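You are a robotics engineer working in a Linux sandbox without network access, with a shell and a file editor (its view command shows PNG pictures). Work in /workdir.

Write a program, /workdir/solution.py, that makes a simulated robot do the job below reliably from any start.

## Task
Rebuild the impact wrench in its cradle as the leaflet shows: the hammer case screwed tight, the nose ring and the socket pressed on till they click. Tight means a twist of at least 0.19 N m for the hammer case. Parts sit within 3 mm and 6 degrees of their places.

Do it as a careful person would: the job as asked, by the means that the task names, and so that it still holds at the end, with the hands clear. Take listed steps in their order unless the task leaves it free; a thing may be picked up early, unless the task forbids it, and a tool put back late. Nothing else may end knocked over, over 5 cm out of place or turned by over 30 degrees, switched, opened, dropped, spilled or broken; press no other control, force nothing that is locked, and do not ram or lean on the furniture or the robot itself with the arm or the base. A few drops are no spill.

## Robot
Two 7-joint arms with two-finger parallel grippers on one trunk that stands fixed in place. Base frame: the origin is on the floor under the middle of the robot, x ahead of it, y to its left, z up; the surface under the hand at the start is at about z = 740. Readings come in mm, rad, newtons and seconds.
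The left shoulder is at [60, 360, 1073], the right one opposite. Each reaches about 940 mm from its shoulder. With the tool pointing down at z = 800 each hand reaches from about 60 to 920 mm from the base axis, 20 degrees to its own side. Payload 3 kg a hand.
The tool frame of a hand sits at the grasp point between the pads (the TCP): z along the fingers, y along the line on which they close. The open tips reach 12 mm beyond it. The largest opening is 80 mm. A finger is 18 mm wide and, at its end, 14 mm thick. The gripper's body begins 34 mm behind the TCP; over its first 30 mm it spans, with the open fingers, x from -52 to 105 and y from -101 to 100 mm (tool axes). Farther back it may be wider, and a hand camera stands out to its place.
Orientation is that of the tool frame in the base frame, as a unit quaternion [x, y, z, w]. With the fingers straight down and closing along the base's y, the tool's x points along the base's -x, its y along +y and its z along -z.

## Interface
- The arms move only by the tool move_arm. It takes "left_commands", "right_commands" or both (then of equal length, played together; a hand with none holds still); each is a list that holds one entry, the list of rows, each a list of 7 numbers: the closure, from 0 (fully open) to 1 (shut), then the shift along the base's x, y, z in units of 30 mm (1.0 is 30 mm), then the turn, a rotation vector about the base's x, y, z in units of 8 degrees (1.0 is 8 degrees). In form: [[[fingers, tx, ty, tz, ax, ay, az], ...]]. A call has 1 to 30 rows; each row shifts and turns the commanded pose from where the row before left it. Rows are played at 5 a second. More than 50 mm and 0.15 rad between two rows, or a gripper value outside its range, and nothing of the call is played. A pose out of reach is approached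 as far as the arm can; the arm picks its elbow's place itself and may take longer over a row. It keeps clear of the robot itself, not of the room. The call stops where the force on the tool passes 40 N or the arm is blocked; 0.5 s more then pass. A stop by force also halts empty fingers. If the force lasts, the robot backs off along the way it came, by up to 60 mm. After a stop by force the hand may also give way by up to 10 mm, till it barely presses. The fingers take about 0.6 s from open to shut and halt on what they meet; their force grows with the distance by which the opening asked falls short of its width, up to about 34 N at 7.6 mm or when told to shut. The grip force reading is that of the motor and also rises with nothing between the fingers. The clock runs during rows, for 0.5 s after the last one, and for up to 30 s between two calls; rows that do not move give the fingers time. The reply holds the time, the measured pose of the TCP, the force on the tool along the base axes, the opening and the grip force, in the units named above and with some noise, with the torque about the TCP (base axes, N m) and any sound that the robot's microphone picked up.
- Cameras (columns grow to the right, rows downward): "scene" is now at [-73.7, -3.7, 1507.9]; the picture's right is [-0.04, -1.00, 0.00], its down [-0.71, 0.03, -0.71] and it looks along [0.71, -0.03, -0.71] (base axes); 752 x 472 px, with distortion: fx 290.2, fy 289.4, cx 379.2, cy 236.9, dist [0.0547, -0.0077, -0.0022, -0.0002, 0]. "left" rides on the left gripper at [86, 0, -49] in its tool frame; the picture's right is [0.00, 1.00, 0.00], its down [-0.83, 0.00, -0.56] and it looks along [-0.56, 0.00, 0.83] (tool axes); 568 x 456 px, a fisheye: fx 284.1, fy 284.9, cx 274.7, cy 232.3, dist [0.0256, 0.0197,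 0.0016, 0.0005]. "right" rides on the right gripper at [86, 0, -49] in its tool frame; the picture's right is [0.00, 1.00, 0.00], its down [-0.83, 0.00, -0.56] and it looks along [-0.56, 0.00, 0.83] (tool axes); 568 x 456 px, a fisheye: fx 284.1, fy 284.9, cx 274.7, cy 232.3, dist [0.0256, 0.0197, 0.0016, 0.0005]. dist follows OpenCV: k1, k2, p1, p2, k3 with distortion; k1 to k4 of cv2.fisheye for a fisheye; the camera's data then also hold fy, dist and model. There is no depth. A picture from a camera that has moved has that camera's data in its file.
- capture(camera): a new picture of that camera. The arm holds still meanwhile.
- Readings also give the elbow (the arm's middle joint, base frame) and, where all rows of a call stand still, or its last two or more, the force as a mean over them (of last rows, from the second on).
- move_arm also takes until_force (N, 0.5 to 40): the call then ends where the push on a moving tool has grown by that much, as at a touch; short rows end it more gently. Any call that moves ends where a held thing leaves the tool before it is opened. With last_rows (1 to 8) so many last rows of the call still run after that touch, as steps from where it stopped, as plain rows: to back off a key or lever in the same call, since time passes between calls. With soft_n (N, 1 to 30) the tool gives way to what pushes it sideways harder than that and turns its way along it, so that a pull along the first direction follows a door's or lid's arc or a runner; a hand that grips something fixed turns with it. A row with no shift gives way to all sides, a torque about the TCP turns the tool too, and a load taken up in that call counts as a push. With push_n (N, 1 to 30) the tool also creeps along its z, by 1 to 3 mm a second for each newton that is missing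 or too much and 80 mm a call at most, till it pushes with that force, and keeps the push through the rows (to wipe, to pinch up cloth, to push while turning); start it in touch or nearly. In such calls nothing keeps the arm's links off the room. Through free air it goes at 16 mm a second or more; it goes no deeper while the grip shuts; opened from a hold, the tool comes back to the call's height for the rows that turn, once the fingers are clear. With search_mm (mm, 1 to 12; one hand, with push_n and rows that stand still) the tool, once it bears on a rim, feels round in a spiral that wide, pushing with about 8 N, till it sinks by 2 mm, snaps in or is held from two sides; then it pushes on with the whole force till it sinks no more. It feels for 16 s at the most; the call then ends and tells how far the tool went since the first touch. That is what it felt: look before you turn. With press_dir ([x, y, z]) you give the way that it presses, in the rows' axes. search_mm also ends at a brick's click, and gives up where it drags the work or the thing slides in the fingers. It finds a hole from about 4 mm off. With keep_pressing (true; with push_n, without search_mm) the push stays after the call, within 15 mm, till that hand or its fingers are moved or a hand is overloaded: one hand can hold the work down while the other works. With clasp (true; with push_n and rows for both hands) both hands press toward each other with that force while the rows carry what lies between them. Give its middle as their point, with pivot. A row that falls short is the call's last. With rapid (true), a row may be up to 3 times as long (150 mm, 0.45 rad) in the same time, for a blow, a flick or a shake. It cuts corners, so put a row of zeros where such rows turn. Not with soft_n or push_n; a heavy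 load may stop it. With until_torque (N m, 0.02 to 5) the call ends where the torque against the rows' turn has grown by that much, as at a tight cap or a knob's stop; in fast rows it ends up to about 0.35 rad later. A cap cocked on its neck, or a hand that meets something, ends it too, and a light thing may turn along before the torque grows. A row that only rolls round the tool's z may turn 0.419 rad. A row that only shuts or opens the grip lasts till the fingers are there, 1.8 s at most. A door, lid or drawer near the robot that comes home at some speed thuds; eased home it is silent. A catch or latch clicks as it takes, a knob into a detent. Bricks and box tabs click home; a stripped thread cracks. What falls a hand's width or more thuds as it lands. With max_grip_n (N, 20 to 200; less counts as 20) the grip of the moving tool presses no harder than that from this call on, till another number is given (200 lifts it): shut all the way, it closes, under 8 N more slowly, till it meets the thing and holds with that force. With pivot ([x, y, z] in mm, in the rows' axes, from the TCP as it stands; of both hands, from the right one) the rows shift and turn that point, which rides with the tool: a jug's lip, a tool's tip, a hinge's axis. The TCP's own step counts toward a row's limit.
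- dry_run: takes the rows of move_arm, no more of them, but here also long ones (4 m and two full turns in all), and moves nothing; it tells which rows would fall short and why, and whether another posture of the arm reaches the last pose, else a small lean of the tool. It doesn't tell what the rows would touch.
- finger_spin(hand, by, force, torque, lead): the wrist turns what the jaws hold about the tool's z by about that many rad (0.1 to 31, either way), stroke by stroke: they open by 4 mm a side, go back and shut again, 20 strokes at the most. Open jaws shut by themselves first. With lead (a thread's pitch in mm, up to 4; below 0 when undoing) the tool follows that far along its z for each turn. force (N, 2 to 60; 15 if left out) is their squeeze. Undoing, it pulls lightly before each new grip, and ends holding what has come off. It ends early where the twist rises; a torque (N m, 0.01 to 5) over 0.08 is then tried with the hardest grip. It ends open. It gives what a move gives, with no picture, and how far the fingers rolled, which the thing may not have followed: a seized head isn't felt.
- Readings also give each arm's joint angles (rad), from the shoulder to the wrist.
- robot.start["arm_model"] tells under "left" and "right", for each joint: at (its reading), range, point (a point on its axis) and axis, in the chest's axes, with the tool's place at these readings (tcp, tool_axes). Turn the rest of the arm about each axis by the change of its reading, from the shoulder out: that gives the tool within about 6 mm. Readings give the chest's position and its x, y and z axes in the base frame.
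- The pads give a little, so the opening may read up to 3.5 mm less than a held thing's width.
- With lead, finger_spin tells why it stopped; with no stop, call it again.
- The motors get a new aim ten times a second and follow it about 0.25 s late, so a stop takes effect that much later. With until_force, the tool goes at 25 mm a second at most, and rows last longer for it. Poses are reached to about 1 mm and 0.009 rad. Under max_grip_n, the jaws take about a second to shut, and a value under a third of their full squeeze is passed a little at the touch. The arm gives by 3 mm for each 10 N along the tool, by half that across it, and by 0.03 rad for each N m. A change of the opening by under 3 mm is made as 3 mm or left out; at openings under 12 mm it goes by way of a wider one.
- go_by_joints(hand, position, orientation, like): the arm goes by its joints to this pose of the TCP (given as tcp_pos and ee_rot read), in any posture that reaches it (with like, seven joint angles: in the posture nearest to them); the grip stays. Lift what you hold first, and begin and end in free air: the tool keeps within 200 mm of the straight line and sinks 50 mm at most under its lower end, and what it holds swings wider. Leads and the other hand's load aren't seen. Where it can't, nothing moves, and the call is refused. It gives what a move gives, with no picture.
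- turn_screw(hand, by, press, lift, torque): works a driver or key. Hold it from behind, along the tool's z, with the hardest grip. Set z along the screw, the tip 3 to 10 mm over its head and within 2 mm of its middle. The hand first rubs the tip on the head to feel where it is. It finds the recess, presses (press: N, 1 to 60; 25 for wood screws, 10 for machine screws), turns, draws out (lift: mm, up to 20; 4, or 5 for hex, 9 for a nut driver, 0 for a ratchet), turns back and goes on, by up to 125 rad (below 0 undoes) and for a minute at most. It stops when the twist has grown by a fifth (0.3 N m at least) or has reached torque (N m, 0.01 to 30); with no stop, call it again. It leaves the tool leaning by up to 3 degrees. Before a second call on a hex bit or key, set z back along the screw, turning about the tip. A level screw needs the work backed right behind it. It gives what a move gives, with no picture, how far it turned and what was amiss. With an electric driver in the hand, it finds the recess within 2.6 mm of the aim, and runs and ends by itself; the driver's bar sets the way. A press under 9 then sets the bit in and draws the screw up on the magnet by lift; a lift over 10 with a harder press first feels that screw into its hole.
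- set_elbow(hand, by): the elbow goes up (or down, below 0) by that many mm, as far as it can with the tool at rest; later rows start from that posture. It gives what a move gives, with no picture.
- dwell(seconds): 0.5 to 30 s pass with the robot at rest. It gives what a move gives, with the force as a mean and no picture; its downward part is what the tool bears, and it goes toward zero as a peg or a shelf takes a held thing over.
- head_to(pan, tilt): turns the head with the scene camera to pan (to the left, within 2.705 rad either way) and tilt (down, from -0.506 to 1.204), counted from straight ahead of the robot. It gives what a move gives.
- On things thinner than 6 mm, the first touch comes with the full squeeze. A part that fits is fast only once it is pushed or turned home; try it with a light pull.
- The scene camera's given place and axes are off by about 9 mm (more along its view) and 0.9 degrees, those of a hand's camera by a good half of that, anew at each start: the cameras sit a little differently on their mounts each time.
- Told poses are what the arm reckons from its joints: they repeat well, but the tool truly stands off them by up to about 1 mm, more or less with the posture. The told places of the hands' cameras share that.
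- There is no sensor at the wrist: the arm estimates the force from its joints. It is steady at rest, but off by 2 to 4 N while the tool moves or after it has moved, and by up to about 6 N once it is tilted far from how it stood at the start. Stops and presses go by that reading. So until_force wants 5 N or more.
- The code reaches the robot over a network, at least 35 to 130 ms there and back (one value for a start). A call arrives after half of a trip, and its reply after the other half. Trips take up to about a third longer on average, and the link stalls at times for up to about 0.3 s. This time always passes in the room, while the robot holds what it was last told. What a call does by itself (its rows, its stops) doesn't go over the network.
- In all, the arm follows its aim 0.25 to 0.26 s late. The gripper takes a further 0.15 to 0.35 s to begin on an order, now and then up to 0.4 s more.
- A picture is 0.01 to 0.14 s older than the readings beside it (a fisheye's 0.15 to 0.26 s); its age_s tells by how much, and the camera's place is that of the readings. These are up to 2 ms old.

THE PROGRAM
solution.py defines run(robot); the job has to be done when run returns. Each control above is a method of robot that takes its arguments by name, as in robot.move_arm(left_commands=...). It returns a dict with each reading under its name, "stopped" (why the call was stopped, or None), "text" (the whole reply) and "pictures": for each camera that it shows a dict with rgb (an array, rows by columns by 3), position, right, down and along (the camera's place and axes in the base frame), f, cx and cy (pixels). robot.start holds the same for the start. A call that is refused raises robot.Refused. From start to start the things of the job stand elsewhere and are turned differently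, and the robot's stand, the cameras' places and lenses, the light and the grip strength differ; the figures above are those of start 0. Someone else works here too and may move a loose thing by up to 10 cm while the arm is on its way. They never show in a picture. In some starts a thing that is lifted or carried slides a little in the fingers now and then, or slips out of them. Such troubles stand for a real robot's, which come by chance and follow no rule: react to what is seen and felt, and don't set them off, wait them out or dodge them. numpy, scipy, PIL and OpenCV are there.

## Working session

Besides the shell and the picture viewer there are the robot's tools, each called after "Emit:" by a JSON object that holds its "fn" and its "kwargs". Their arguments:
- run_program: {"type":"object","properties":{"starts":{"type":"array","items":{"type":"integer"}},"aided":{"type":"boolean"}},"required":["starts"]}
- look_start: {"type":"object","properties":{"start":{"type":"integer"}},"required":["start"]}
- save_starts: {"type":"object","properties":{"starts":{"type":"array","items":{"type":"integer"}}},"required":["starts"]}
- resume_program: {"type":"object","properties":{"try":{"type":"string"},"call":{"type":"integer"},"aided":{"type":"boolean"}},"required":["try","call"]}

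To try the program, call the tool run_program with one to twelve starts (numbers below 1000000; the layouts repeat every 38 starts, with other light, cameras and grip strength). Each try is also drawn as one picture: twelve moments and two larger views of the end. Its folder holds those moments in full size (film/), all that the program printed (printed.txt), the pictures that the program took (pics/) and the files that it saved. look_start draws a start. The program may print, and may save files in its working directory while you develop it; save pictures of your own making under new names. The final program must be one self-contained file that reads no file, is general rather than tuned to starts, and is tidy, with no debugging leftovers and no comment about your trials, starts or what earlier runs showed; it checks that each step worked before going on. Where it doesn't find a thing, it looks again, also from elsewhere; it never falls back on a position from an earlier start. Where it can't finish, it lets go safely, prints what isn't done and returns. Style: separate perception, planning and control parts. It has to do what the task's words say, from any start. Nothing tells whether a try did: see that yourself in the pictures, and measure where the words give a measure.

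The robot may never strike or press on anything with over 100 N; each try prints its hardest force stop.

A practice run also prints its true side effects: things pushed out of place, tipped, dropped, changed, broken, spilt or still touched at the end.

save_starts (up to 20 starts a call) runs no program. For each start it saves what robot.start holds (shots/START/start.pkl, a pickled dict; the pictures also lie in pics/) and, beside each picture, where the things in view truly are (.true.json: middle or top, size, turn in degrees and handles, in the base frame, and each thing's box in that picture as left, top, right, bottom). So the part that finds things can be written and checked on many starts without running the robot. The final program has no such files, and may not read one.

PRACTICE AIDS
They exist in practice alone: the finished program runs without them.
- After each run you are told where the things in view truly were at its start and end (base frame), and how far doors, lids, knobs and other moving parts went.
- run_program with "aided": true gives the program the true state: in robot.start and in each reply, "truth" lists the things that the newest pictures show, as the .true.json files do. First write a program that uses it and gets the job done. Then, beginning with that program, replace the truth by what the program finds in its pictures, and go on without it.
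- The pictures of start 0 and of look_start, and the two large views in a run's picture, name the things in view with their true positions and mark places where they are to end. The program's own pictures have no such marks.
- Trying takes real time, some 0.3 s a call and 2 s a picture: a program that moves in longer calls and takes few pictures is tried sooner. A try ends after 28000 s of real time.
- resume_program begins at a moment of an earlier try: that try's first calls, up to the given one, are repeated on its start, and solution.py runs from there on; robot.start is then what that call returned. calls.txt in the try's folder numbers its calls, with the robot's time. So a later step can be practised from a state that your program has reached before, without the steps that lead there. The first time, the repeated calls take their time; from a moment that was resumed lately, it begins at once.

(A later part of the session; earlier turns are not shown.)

```bash
cd /workdir && cat src/50_plan.py src/60_control.py
```

```text
# ======================================================================
# Planning
# ======================================================================

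SIDES = {"left": 1, "right": -1}


def tool_axes(yaw=0.0, lean=0.0):
    """The tool pointing down, then leaning its tip away from the camera's side, then turned."""
    return turn(UP, yaw) @ turn((0, 1, 0), -lean) @ np.diag([-1.0, 1.0, -1.0])


def camera_at(point, yaw=0.0, lean=0.0):
    """The tool's pose that puts its camera at a point."""
    R = tool_axes(yaw, lean)
    return Pose(R, point - R @ NOMINAL_MOUNT.p)


def lean_of(tool):
    return angle_between(tool.axis, -UP)


def shoulder(side):
    return np.array([60.0, 360.0 * SIDES[side], 1073.0])


def wrist_turn(side, tool):
    """The tool's yaw, counted on from the middle of the wrist's range."""
    middle = heading(tool.p - 150 * tool.axis - shoulder(side)) - 45 * SIDES[side]
    yaw = heading(-(swing(tool.axis, -UP) @ tool.R)[:, 0])
    return middle + wrap(yaw - middle), abs(wrap(yaw - middle))


def in_reach(side, tool):
    """Whether the arm is long enough and the wrist turns far enough."""
    wrist = tool.p - 207 * tool.axis - shoulder(side)
    along = wrist @ tool.axis
    stretch = np.hypot(along, np.linalg.norm(wrist - along * tool.axis) - 88)
    return 260 < stretch < 708 and wrist_turn(side, tool)[1] < 152


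class Relief:
    """The heights of everything on the bench, on a grid of 1 mm."""

    CORNER, SIZE = np.array([200, -900]), np.array([1000, 1800])

    def __init__(self, solids, base=None):
        self.top = np.full(self.SIZE, TABLE, np.float32) if base is None else base.top.copy()
        for shape, pose in solids:
            points = pose(shape.fine_skin)
            np.maximum.at(self.top, self._cells(points), points[:, 2].astype(np.float32))
        self._widened = {}

    def _cells(self, points):
        return tuple(np.clip(np.rint(points[:, :2] - self.CORNER).astype(int), 0, self.SIZE - 1).T)

    def heights(self, points, margin):
        """The top of whatever is within margin (sideways) of each point."""
        if margin not in self._widened:
            self._widened[margin] = cv2.dilate(self.top, disc(margin))
        return self._widened[margin][self._cells(points)]

    def gap(self, points, margin):
        """How far the points may sink before one is within margin of something."""
        return float(np.min(points[:, 2] - self.heights(points, margin)))

    def hand_gap(self, tool, opening, margin=2):
        """How far the hand may sink; the body keeps more distance than the fingers."""
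        return min(self.gap(tool(fingers(opening).skin), margin), self.gap(tool(PALM.coarse_skin), margin + 5) - 3)

    def raised(self, tool, clearance=14):
        """The pose, lifted until the open hand is well clear."""
        return tool.shifted(max(0.0, clearance - self.hand_gap(tool, 80, 14)) * UP)


@dataclass
class Grasp:
    """Where the tool goes to take a part, and with what opening."""
    tool: Pose
    opening: float
    cost: float


def pad_contact(part, tool, half_width=9):
    """The length of the part's waist that lies between the pads, with the tool in the part's frame."""
    _, low, high = part.waist
    points = tool.local(np.arange(low + 0.25, high, 0.5)[:, None] * UP)
    return 0.5 * np.sum((np.abs(points[:, 0]) < half_width) & (points[:, 2] > -7) & (points[:, 2] < FINGERTIP - 1))


def fouls(part, tool):
    """Whether the hand would touch the part anywhere but at its waist."""
    width = part.waist[0]
    return (part.shape.distance(tool(fingers(width + 2).skin)).min() < 0.3
            or PALM.distance(tool.local(part.shape.skin)).min() < 1.5)


def grasps(side, thing, relief, slants):
    """The possible grasps of a thing, the cheapest first; slants are the angles off its axis to try."""
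    part, pose, found = thing.part, thing.pose, []
    width, low, high = part.waist
    level_roll = heading(pose.R.T @ np.cross(UP, pose.axis)) - 90
    for roll, slant in product(level_roll + np.arange(0, 360, 15), slants):
        R = pose.R @ tool_axes(roll, slant)
        if R[2, 2] > -0.5:
            continue
        for hold, spare in product(part.holds, (13, 8)):
            tool, opening = Pose(R, pose(hold * UP)), min(width + spare, 80)
            if not in_reach(side, tool):
                break
            back = max(0.0, 0.8 - min(relief.hand_gap(tool, w) for w in (opening, width))) / -R[2, 2]
            tool = tool.shifted(-back * tool.axis)
            contact = pad_contact(part, pose.inv() @ tool)
            if contact < min(5, 0.6 * (high - low)) or fouls(part, pose.inv() @ tool):
                continue
            if min(relief.hand_gap(tool.shifted(-way * tool.axis), opening) for way in (0, 8, 20, 40)) < 0.3:
                continue
            cramped = relief.hand_gap(tool, opening, 6) < 0
            cost = (abs(slant) / 15 + max(slant, 0) / (2 * width) + lean_of(tool) / 30 + wrist_turn(side, tool)[1] / 150 + back / 4
                    + 8 / contact + 1.5 * cramped + (13 - spare) / 5 + 8 * R[2, 1] ** 2)
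            found.append(Grasp(tool, opening, cost))
    return sorted(found, key=lambda grasp: grasp.cost)


@dataclass
class Setting:
    """How a held part is set on the stack: its home, and how far above it the fingers let go."""
    home: Pose
    fall: float
    cost: float


def settings(side, part, held, homes, relief, most_fall):
    """The ways to bring a part, held so in the tool's frame, to one of its homes; the cheapest first."""
    found, opening = [], part.waist[0] + 6
    for home in homes:
        tool = home @ held.inv()
        if not in_reach(side, tool) or lean_of(tool) > 66:
            continue
        fall = max(0.0, 0.6 - min(relief.hand_gap(tool, w, 1) for w in (opening, part.waist[0])))
        if fall <= most_fall:
            cramped = relief.hand_gap(tool.shifted(fall * UP), opening, 4) < 0
            outward = unit(tool.p - shoulder(side))[:2] @ tool.axis[:2]
            slantwise = abs(wrap(heading(tool.R[:, 1]) - 90 + 50 * SIDES[side], 180))
            found.append(Setting(home, fall, fall / 4 + cramped - 4 * outward + slantwise / 60
                                 + wrist_turn(side, tool)[1] / 100))
    return sorted(found, key=lambda setting: setting.cost)


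@dataclass
class Plan:
    """How a thing is taken and set down."""
    thing: Thing
    grasp: Grasp
    setting: Setting

    @property
    def cost(self):
        return self.grasp.cost + self.setting.cost


def both_ways(thing):
    """The thing and, if either end may be up, its upturned twin."""
    twin = Thing(thing.part, thing.pose @ Pose(turn((1, 0, 0), 180), thing.part.shape.height * UP), thing.score)
    return [thing, twin] if thing.part.two_way else [thing]


def best_plan(side, thing, homes, relief, slants, most_fall):
    """The cheapest way to take a thing to one of the homes, or None."""
    options = [(grasp, way) for way in both_ways(thing) for grasp in grasps(side, way, relief, slants)]
    best = None
    for grasp, way in sorted(options, key=lambda option: option[0].cost)[:300]:
        if best and grasp.cost > best.cost + 1:
            break
        for setting in settings(side, way.part, grasp.tool.inv() @ way.pose, homes, relief, most_fall)[:1]:
            best = min(filter(None, (best, Plan(way, grasp, setting))), key=lambda plan: plan.cost)
    return best


def rests(side, thing, spot, standing):
    """Poses in which a part can wait on a level spot: standing, or lying with its top toward the arm."""
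    shape, pose = thing.part.shape, thing.pose
    if standing:
        turns = [turn(UP, yaw) @ swing(pose.axis, UP) @ pose.R for yaw in range(0, 360, 20)]
    else:
        flat = turn(UP, -heading(pose.axis)) @ swing(pose.axis, level(heading(pose.axis))) @ pose.R
        turns = [turn(UP, heading(shoulder(side) - spot) + off) @ flat for off in (0, -25, 25, -50, 50)]
    return [Pose(R, spot - R @ shape.middle - ((shape.skin - shape.middle) @ R[2]).min() * UP) for R in turns]


def viewpoints(side, thing, relief, screens):
    """Two tool poses that show a thing from close by and from different sides."""
    middle, options = thing.middle, []
    points = thing.pose(thing.part.shape.coarse_skin)
    across = np.cross(UP, shoulder(side) - middle)
    for yaw, lean in product(range(0, 360, 30), (0, 15, 30)):
        tool = Pose(tool_axes(yaw), middle + (50 + 1.1 * thing.part.shape.radius) * UP)
        tool = relief.raised(tool.turned(turn(across, lean), middle))
        eye = tool(NOMINAL_MOUNT.p)
        hidden = np.any([shape.hides(pose.local(points), pose.local(eye)) for shape, pose in screens], 0).mean()
        if in_reach(side, tool.shifted(10 * unit(middle - shoulder(side)))):
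            cost = 3 * hidden + lean / 30 + wrist_turn(side, tool)[1] / 150 + np.linalg.norm(eye - middle) / 100
            options.append((tool, eye - middle, cost))
    pairs = [(a[2] + b[2] + abs(angle_between(a[1], b[1]) - 55) / 12, a[0], b[0]) for a, b in combinations(options, 2)]
    return min(pairs, key=lambda pair: pair[0])[1:] if pairs else ()


def station(side, housing, relief, bearing=0.0):
    """Where an idle hand waits and watches the work; with a bearing, from nearer the robot."""
    tool = camera_at(housing.p + (-10, 265 * SIDES[side], 66), -90 * SIDES[side], 35)
    return relief.raised(tool.turned(turn(UP, bearing * SIDES[side]), housing.p))


def watching_bearing(side, part, held, home):
    """The bearing from which a hand on this side sees the part past the fingers that hold it."""
    eye = (held @ home.inv())(home.p + (0, 265 * SIDES[side], 40))
    hidden = fingers(part.waist[0]).hides(held(part.shape.skin), eye, 0.5)
    return 50.0 if hidden.mean() > 0.75 else 0.0


def free_spots(side, chart, bare, relief, radius, count=3):
    """Level places, bare for some way around, where the arm works with ease."""
    heights = relief.heights(chart.points.reshape(-1, 3), 2).reshape(bare.shape)
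    kernel = disc(radius / 2 + 3)
    flat = cv2.dilate(heights, kernel) - cv2.erode(heights, kernel) < 1
    low = np.pad(bare & (heights < TABLE + BOARD_THICKNESS + 1), 1).astype(np.uint8)
    room = 2 * cv2.distanceTransform(low, cv2.DIST_L2, 5)[1:-1, 1:-1]
    reach = np.linalg.norm((chart.points - shoulder(side))[..., :2], axis=-1)
    merit = np.where(flat & (room > radius), np.minimum(room - radius, 45) - np.abs(reach - 600) / 4, -np.inf)
    spots = []
    while len(spots) < count and np.isfinite(merit.max()):
        cell = np.unravel_index(merit.argmax(), merit.shape)
        spots.append(np.r_[chart.points[cell][:2], heights[cell]])
        merit[np.linalg.norm(chart.points - chart.points[cell], axis=-1) < 70] = -np.inf
    return spots


def route(side, start, goal, relief, opening, load=None):
    """Poses that lead from start to goal over everything; load holds points that ride with the tool."""
    riders = np.vstack([fingers(opening).skin, PALM.coarse_skin] + ([] if load is None else [load]))
    clearance = 12 if load is None else 18
    yaws = [wrist_turn(side, tool)[0] for tool in (start, goal)]
    count = 1 + int(max(np.linalg.norm((goal.p - start.p)[:2]) / 24, abs(yaws[1] - yaws[0]) / 7.5,
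                        angle_between(start.axis, goal.axis) / 6))
    poses = []
    for share in np.linspace(0, 1, count + 1):
        lean = swing(-UP, unit(start.axis + share * (goal.axis - start.axis)))
        poses.append(Pose(lean @ tool_axes(yaws[0] + share * (yaws[1] - yaws[0])), start.p + share * (goal.p - start.p)))
    heights = np.array([pose.p[2] + max(0.0, clearance - relief.gap(pose(riders), 16)) for pose in poses])
    heights = np.minimum(np.maximum.accumulate(heights), np.maximum.accumulate(heights[::-1])[::-1])
    return [Pose(pose.R, (*pose.p[:2], z)) for pose, z in zip(poses, heights)] + [goal]
# ======================================================================
# Control
# ======================================================================

class Mishap(Exception):
    """Something did not go as planned, but the step may be tried anew."""


class GiveUp(Exception):
    """The job cannot be finished."""


class Arm:
    """One arm with its gripper and camera. Poses are in the bench's frame, offset from the arm's own."""

    def __init__(self, robot, side, readings):
        self.robot, self.side, self.readings = robot, side, readings
        self.mount, self.table_tone = NOMINAL_MOUNT, np.zeros(3)
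        self.offset, self.bias = np.zeros(3), np.zeros(3)
        self.closure, self.load, self.drift = 0.0, None, np.zeros(3)
        self.aim = self.pose

    def read(self, name):
        return self.readings[f"{self.side}_{name}"]

    @property
    def pose(self):
        turned = Rotation.from_quat(self.read("ee_rot")).as_matrix()
        return Pose(turned, self.read("tcp_pos") + self.bias + self.offset)

    @property
    def opening(self):
        return float(self.read("gripper_width"))

    @property
    def force(self):
        return np.array(self.read("contact_force"))

    @property
    def hand(self):
        """The gripper as solids."""
        return [(fingers(round(self.opening)), self.pose), (PALM, self.pose)]

    def shift_frame(self, by):
        self.offset, self.aim = self.offset + by, self.aim.shifted(by)

    def rows(self, path, pace=45.0, still=0):
        """The rows that lead from the present aim through these poses, pace mm a row at most."""
        rows, start = [], self.aim
        for goal in path:
            shift, spin = goal.p - start.p, Rotation.from_matrix(goal.R @ start.R.T).as_rotvec()
            n = int(np.ceil(max(np.linalg.norm(shift) / pace, np.linalg.norm(spin) / min(0.14, pace / 100), 1e-6)))
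            rows += [[self.closure, *(shift / 30 / n), *(spin / np.radians(8) / n)]] * n
            start = goal
        return [[float(x) for x in row] for row in rows + [[self.closure, 0, 0, 0, 0, 0, 0]] * still]

    def note(self, reply, aim=None):
        """Takes in a reply and tells whether the tool got to the aim, which is kept close to the reading."""
        self.readings.update({key: value for key, value in reply.items() if key != "pictures"})
        self.aim = pose = self.pose
        if aim is None or reply["stopped"]:
            return False
        short, askew = aim.p - pose.p, Rotation.from_matrix(aim.R @ pose.R.T).magnitude()
        self.aim = Pose(aim.R if askew < 0.007 else pose.R, pose.p + np.clip(short, -0.6, 0.6))
        return np.linalg.norm(short) < 6 and askew < 0.04

    def move(self, *path, pace=45.0, still=0, **options):
        """Goes through the poses. True if the tool arrived without a stop."""
        rows = self.rows(path, pace, still)
        for first in range(0, len(rows), 30):
            reply = self.robot.move_arm(**{f"{self.side}_commands": [rows[first:first + 30]]}, **options)
            if reply["stopped"]:
                break
        return self.note(reply, path[-1] if path else self.aim)

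    def settle(self, goal, pace=6.0):
        """Goes to a pose close by as exactly as the arm can."""
        for leeway in (0.65, 0.8, np.inf):
            arrived = self.move(goal, pace=pace, still=3)
            if not arrived or np.abs(goal.p - self.pose.p)[:2].max() < leeway:
                return arrived
            self.aim = Pose(self.aim.R, self.pose.p)

    def set_opening(self, width):
        """Sets the opening that the next rows ask for."""
        self.closure = float(np.clip(1 - width / 80, 0, 1))

    def open_to(self, width):
        self.set_opening(width)
        self.move(still=4)

    def grip(self, load):
        """Shuts the fingers on a thing, whose pose is given in the tool's frame."""
        self.load = load
        self.open_to(0)
        self.check_load()

    def check_load(self):
        if self.load and not -5 < self.opening - self.load.part.waist[0] < 2:
            name, self.load = self.load.part.name, None
            self.open_to(min(self.opening + 10, 80))
            raise Mishap(f"the fingers do not hold the {name}")

    def look(self):
        """A picture; the camera's told place also refines the reading of the tool's."""
        view = View(self.robot.capture(camera=self.side)["pictures"][self.side], self.opening, self.mount)
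        view.table_tone = self.table_tone
        view.shift(self.offset)
        change = view.tool.p - self.pose.p
        if np.linalg.norm(self.bias + change) < 2.5:
            self.bias, self.aim = self.bias + 0.3 * change, self.aim.shifted(0.3 * change)
        return view


def move_together(arms, goals, still=0):
    """Moves the arms at once."""
    count = max(len(arm.rows([goal])) for arm, goal in zip(arms, goals)) + still
    rows = [arm.rows([goal], still=count - len(arm.rows([goal]))) for arm, goal in zip(arms, goals)]
    for first in range(0, count, 30):
        reply = arms[0].robot.move_arm(**{f"{arm.side}_commands": [own[first:first + 30]]
                                          for arm, own in zip(arms, rows)})
        if reply["stopped"]:
            break
    return all([arm.note(reply, goal) for arm, goal in zip(arms, goals)])
```

```bash
cd /workdir && cat src/70_job.py src/49_bench.py
```

```text
# ======================================================================
# The job
# ======================================================================

# Camera places for the survey of the left half: yaw, lean, x and y from the bore, and the opening.
SURVEY = [(0, 0, -175, 135, 10), (0, 0, -175, 400, 80), (-90, 0, -105, 500, 45), (-90, 0, -25, 330, 80),
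          (-90, 0, 95, 480, 10), (-70, 10, 125, 300, 45), (0, 15, 35, 400, 80), (0, 20, 75, 135, 80),
          (50, 0, 25, 150, 45), (70, 0, -115, 150, 80)]
CLOSE_SURVEY = [(0, 0, -150, 60, 80), (-60, 0, -20, 170, 80)]
SLANTS = [0] + [sign * angle for angle in (10, 20, 30, 38, 45, 52, 60) for sign in (1, -1)]
WIDE_SLANTS = [sign * angle for angle in (0, 20, 45, 60, 75, 90, 105, 120, 135) for sign in (1, -1)][1:]
HOVER = 50.0


def survey_pose(side, bore, stop):
    yaw, lean, x, y, _ = stop
    return camera_at((bore[0] + x, bore[1] + y * SIDES[side], TABLE + 230), yaw * SIDES[side], lean)


def is_home(thing, home):
    """Whether a thing sits well within what is asked."""
    tilt = min(thing.pose.tilt, 180 - thing.pose.tilt) if thing.part.two_way else thing.pose.tilt
    off = thing.middle - home(thing.part.shape.middle)
    return np.linalg.norm(off[:2]) < 2.2 and abs(off[2]) < 2.5 and tilt < 4.5


class Job:
    """Takes the parts one after the other and builds them in."""

    def __init__(self, robot):
        readings = {key: value for key, value in robot.start.items() if key != "pictures"}
        self.robot, self.bench, self.last_side = robot, None, "left"
        self.arms = {side: Arm(robot, side, readings) for side in SIDES}

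    def other(self, arm):
        return next(other for other in self.arms.values() if other is not arm)

    # ---- getting about

    def relief(self, arm):
        return self.bench.relief(self.other(arm).hand)

    def go(self, arm, goal, more=()):
        """Takes the tool over everything to a pose, where it comes to rest."""
        load = arm.load.pose(arm.load.part.shape.coarse_skin) if arm.load else None
        relief = self.bench.relief(self.other(arm).hand + list(more))
        if not arm.move(*route(arm.side, arm.aim, goal, relief, round(arm.opening), load), still=4):
            arm.check_load()
            raise Mishap(f"the {arm.side} hand did not get to where it was sent")

    def park(self, arm, bearing=0.0, more=()):
        goal = station(arm.side, self.bench.housing, self.bench.relief(more), bearing)
        if np.linalg.norm(goal.p - arm.aim.p) > 5:
            arm.set_opening(80)
            self.go(arm, goal, more)

    # ---- finding things

    def survey(self):
        """Calibrates the cameras and finds the housing, the boards, the leaflet and the parts."""
        red = red_middle([View(self.robot.start["pictures"][side], 80, NOMINAL_MOUNT) for side in SIDES])
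        arms, views = list(self.arms.values()), {side: [] for side in SIDES}
        for stop in SURVEY:
            for arm in arms:
                arm.set_opening(stop[-1])
            move_together(arms, [survey_pose(side, red - RED_FROM_BORE * level(0), stop) for side in SIDES], still=5)
            for arm in arms:
                views[arm.side].append(arm.look())
        housings, charts, boards = {}, [], []
        for side, arm in self.arms.items():
            x, y = int(red[0]), sorted(int(red[1]) + SIDES[side] * dy for dy in (-50, 550))
            arm.mount, table = calibrate(views[side], (x - 250, x + 230, *y), TABLE)
            self.shift_frame(arm, views[side], (TABLE - table) * UP)
            arm.table_tone = Chart(views[side], (x - 240, x + 160, *y), TABLE).table_tone()
            for view in views[side]:
                view.table_tone = arm.table_tone
            housings[side] = find_housing(views[side], red)
        housing = Pose(turn(UP, np.mean([fit.pose.yaw for fit in housings.values()])),
                       np.mean([fit.pose.p for fit in housings.values()], 0))
        for side, arm in self.arms.items():
            self.shift_frame(arm, views[side], (housing.p - housings[side].pose.p) * (1, 1, 0))
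            x, y = housing.p[:2]
            charts.append(Chart(views[side], (x - 180, x + 335, *sorted(y + SIDES[side] * np.array([20, 560]))), TABLE + 6))
            boards.append((BOARDS[side], find_board(views[side], charts[-1], BOARDS[side]).pose))
        self.bench = Bench(housing, boards, find_leaflet(charts, housing))
        for side, wanted in (("left", STEPS[:9]), ("right", STEPS[9:])):
            self.bench.explore(side, views[side], wanted, False)

    @staticmethod
    def shift_frame(arm, views, by):
        arm.shift_frame(by)
        for view in views:
            view.shift(by)

    def search(self, arm, aside):
        """Looks over the arm's half of the bench anew, from places that lie aside of the survey's."""
        self.park(self.other(arm))
        arm.set_opening(80)
        views = []
        for stop in SURVEY + CLOSE_SURVEY:
            with suppress(Mishap):
                self.go(arm, self.relief(arm).raised(survey_pose(arm.side, self.bench.housing.p + aside, stop)))
            views.append(arm.look())
        self.bench.review(arm.side, views)

    def close_views(self, arm, thing):
        """Two pictures of a thing from close by."""
        relief, views = self.bench.relief(self.other(arm).hand + [thing.solid]), []
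        arm.set_opening(80)
        for tool in viewpoints(arm.side, thing, relief, self.bench.screens(thing.middle)):
            self.go(arm, tool, [thing.solid])
            views.append(arm.look())
        return views

    def locate(self, part):
        """Takes a part of this kind off the list of loose ones, with the arm that has looked at it."""
        sides = list(SIDES) if self.last_side == "left" else list(SIDES)[::-1]
        searches = list(product(((0, 0, 0), (-30, 25, 0)), sides))
        while True:
            for thing in [thing for thing in self.bench.loose if thing.part is part]:
                self.last_side = self.bench.side_of(thing.middle)
                arm = self.arms[self.last_side]
                self.park(self.other(arm))
                self.bench.loose.remove(thing)
                seen = recognise(self.close_views(arm, thing), thing, -7, 7, self.bench.screens(thing.middle))
                if seen.score > 0.3:
                    return arm, seen
            if not searches:
                raise GiveUp(f"the {part.name} is not to be found")
            aside, side = searches.pop(0)
            self.search(self.arms[side], aside)

    # ---- handling

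    def pick(self, arm, plan):
        """Takes the thing of a plan, after a last look at it."""
        thing, tool = plan.thing, plan.grasp.tool
        arm.set_opening(plan.grasp.opening)
        self.go(arm, tool.shifted(-HOVER * tool.axis), [thing.solid])
        seen = refit([arm.look()], thing, self.bench.screens(thing.middle), (2, 2, 0.03), (0.1, 0.1, 0.1))
        if seen.score < 0.25 or np.linalg.norm(seen.middle - thing.middle) > 2.5:
            raise Mishap(f"the {thing.part.name} has moved")
        tool = tool.shifted(seen.middle - thing.middle)
        arm.move(*[tool.shifted(-way * tool.axis) for way in (7, 4, 2, 1, 0)], pace=5, still=2, until_force=8)
        if np.linalg.norm(arm.pose.p - tool.p) > 2.5:
            raise Mishap(f"the fingers met something on their way to the {thing.part.name}")
        held = arm.pose.inv() @ seen.pose
        arm.grip(Thing(thing.part, held.shifted((0, -held(thing.part.holds[0] * UP)[1], 0))))

    def let_go(self, arm):
        arm.open_to(arm.load.part.waist[0] + 6)
        arm.load = None
        arm.move(arm.aim.shifted(-HOVER * arm.aim.axis), pace=10, still=4)

    def put_down(self, arm, choices):
        """Sets the load on the bench, in the first of the listed places that the hand can reach."""
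        part, held = arm.load.part, arm.load.pose
        for homes in choices:
            for setting in settings(arm.side, part, held, homes, self.relief(arm), 3)[:1]:
                tool = setting.home @ held.inv()
                self.go(arm, tool.shifted(20 * UP))
                arm.move(tool.shifted((setting.fall - 1.5) * UP), pace=1.5, still=2, until_force=5)
                self.bench.loose.append(Thing(part, setting.home, 0.4))
                return self.let_go(arm)
        raise GiveUp(f"there is no place to put the {part.name} down")

    def shift_aside(self, arm, thing):
        """Moves a thing to a free spot, turned so that it can be taken better from there."""
        relief = self.relief(arm)
        for homes in self.bench.waiting_places(arm.side, thing, self.bench.relief([thing.solid])):
            plan = best_plan(arm.side, thing, homes, relief, WIDE_SLANTS, 3)
            if plan:
                self.pick(arm, plan)
                return self.put_down(arm, [homes])
        raise GiveUp(f"the {thing.part.name} cannot be taken as it lies")

    def look_at_work(self, arm, more=()):
        """Views of the housing from both hands, the given one first, and how far that one was off."""
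        views, eyes = [arm.look(), self.other(arm).look()], []
        for view in views:
            eyes.append(view.eye)
            register(view, self.bench.work, arm.hand + list(more))
        return views, views[0].eye - eyes[0]

    def measure_load(self, arm):
        """Finds how the load sits in the fingers, against the housing. Tells whether it has slid."""
        arm.check_load()
        part, held = arm.load.part, arm.load.pose
        views, drift = self.look_at_work(arm, [(part.shape, arm.pose @ held)])
        seen = fit_held(views, part, held, self.bench.work + arm.hand)
        if seen.score < 0.2:
            raise Mishap(f"the {part.name} is not seen in the fingers")
        arm.load = Thing(part, views[0].tool.inv() @ seen.pose)
        arm.drift = drift
        return np.linalg.norm(arm.load.pose(part.shape.skin) - held(part.shape.skin), axis=1).max() > 3.5

    def set_on(self, arm, home):
        """Carries the load over its place, lines it up and lowers it until it is in. Returns its home."""
        part = arm.load.part
        entry = max(0.0, -self.bench.relief().gap(home(part.shape.skin), 3))
        self.go(arm, home.shifted((entry + 16) * UP) @ arm.load.pose.inv())
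        nudges = [(0, 0, 0), (0, 0, 0), (0.9, 0, 0), (-0.9, 0, 0), (0, 0.9, 0), (0, -0.9, 0)]
        for _ in range(len(nudges) + 3):
            slid = self.measure_load(arm)
            found = settings(arm.side, part, arm.load.pose, self.bench.homes(part) if slid else [home],
                             self.relief(arm), part.fall + 1.5)
            if not found or not nudges:
                break
            home, fall = found[0].home, found[0].fall
            tool = (home @ arm.load.pose.inv()).shifted(-arm.drift)
            if slid:
                self.go(arm, tool.shifted((entry + 16) * UP))
                continue
            above = tool.shifted((max(entry, fall) + 4) * UP + nudges.pop(0))
            arm.settle(above)
            arm.move(arm.aim.shifted((tool.p[2] + fall - 1.5 - arm.aim.p[2]) * UP), pace=1.3, still=2, until_force=6)
            arm.check_load()
            if arm.pose.p[2] - tool.p[2] < max(part.fall, fall) + 1:
                return home
            arm.move(above.shifted(2 * UP), pace=4, still=4)
        raise Mishap(f"the {part.name} does not go into its place")

    def check_place(self, arm, part, home):
        """Adds the part to the stack if it is seen at home; else to the loose ones, if it is seen at all."""
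        views, _ = self.look_at_work(arm, [(part.shape, home)])
        seen = fit_seated(views, part, home, self.bench.work + arm.hand)
        if seen.score < 0.36 or not is_home(seen, home):
            views, screens = self.close_views(arm, Thing(part, home)), self.bench.screens(home.p)
            for view in views:
                register(view, self.bench.work, [(part.shape, home)])
            seen, askew = fit_seated(views, part, home, screens), recognise(views, Thing(part, home), 0, 30, screens)
            seen = askew if askew.score > seen.score + 0.08 else seen
        if seen.score < 0.3:
            raise Mishap(f"the {part.name} is not seen in its place")
        if not is_home(seen, home):
            self.bench.loose.append(seen)
            raise Mishap(f"the {part.name} does not sit right")
        self.bench.stack.append(seen)

    def build_in(self, part):
        arm, thing = self.locate(part)
        try:
            plan = best_plan(arm.side, thing, self.bench.homes(part), self.relief(arm), SLANTS, part.fall)
            if plan is None:
                return self.shift_aside(arm, thing)
            watcher = self.other(arm)
            held = plan.grasp.tool.inv() @ plan.thing.pose
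            self.park(watcher, watching_bearing(watcher.side, part, held, plan.setting.home), [thing.solid])
            self.pick(arm, plan)
        except Mishap:
            self.bench.loose.append(thing)
            raise
        home = self.set_on(arm, plan.setting.home)
        self.let_go(arm)
        self.check_place(arm, part, home)

    def recover(self):
        """Frees the hands after a mishap."""
        for arm in self.arms.values():
            if arm.load:
                thing = Thing(arm.load.part, arm.pose @ arm.load.pose)
                self.put_down(arm, self.bench.waiting_places(arm.side, thing, self.relief(arm)))

    def finish(self):
        tries = 0
        while len(self.bench.stack) < len(STEPS):
            done = len(self.bench.stack)
            try:
                self.recover()
                self.build_in(STEPS[done])
            except Mishap as mishap:
                print(f"Trying again: {mishap}.")
            tries = 0 if len(self.bench.stack) > done else tries + 1
            if tries > 7:
                raise GiveUp(f"the {STEPS[done].name} could not be built in")


def run(robot):
    job = Job(robot)
    job.survey()
    job.finish()
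class Bench:
    """What is known: the housing, the fixed things, the loose parts and those built in so far."""

    def __init__(self, housing, boards, leaflet):
        self.housing, self.grounds = housing, boards + [(BASE_PLATE, housing)]
        self.fixtures = [(HOUSING, housing), (HANDLE, housing), (LEAFLET, leaflet)]
        self.loose, self.stack = [], []
        self.bare = {}

    @cached_property
    def ground(self):
        return Relief(self.grounds + self.fixtures)

    @property
    def work(self):
        """The housing and all that is in it."""
        return [(HOUSING, self.housing)] + [thing.solid for thing in self.stack]

    def relief(self, more=()):
        return Relief([thing.solid for thing in self.loose + self.stack] + list(more), self.ground)

    def screens(self, point):
        """The solids near a point that may hide something there."""
        near = [thing.solid for thing in self.loose + self.stack if np.linalg.norm((thing.middle - point)[:2]) < 130]
        return near + self.grounds + self.fixtures[:2]

    def side_of(self, point):
        return "left" if point[1] > self.housing.p[1] else "right"

    def area(self, side):
        """The box (x from, x to, y from, y to) in which an arm looks for parts."""
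        x, y = self.housing.p[:2]
        return (x - 190, x + 330, *sorted([y - 20 * SIDES[side], y + 620 * SIDES[side]]))

    @property
    def missing(self):
        """The parts that are neither built in nor known to lie somewhere."""
        parts = STEPS[len(self.stack):]
        for thing in self.loose:
            parts.remove(thing.part)
        return parts

    def explore(self, side, views, wanted, tumbled):
        """Adds those of the wanted parts that the views show to the loose ones, and notes the bare places."""
        def odd():
            return oddness(chart, self.grounds, self.fixtures + [thing.solid for thing in self.loose + self.stack])

        chart = Chart(views, self.area(side), TABLE + 13, self.work + self.fixtures[1:2])
        self.loose += find_parts(views, chart, odd(), wanted, tumbled, self.housing)
        self.bare[side] = chart, (cv2.GaussianBlur(odd(), (0, 0), 2.5) < 0.5) & (chart.count > 1)

    def review(self, side, views):
        """Forgets the loose things that are gone from their places and searches for all that is missing."""
        for thing in list(self.loose):
            near = best_views(views, thing.middle, 0.5 * thing.part.shape.radius)
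            if len(near) > 1 and self.side_of(thing.middle) == side:
                self.loose.remove(thing)
                seen = refit(near, thing, ())
                if seen.score * tone_match(near, seen.part, seen.pose) > max(0.28, 0.6 * thing.score):
                    self.loose.append(seen)
        self.explore(side, views, self.missing, True)

    def waiting_places(self, side, thing, relief):
        """Lists of poses in which a part could be put down, the better ones first."""
        shape = thing.part.shape
        for standing in [True] * (thing.part is not ROTOR) + [False] * thing.part.can_lie:
            radius = np.linalg.norm(shape.skin[:, :2], axis=1).max() if standing else shape.radius
            for spot in free_spots(side, *self.bare[side], relief, radius):
                yield rests(side, thing, spot, standing)

    def latest(self, name):
        return next((thing for thing in reversed(self.stack) if thing.part.name == name), None)

    def homes(self, part):
        """The poses in which a part is in its place, one for each way that it may be turned."""
        mate = self.latest(part.mate)
        middle = mate.pose(mate.part.shape.height * UP) if mate else self.housing.p
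        yaw = self.housing.yaw + part.yaw
        if part is PLANET:
            taken = [thing.middle for thing in self.stack if thing.part is PLANET]
            pins = [mate.pose((*pin, mate.part.shape.height)) for pin in PINS]
            middle = max((pin for pin in pins if all(np.linalg.norm((pin - p)[:2]) > 8 for p in taken)),
                         key=lambda pin: pin @ level(yaw))
        elif part is CAM_SHAFT:
            yaw = mate.pose.yaw
        place = (*middle[:2], self.housing.p[2] + part.seat)
        return [Pose(turn(UP, yaw + more), place) for more in range(0, 360, part.shape.period or 15)]
```

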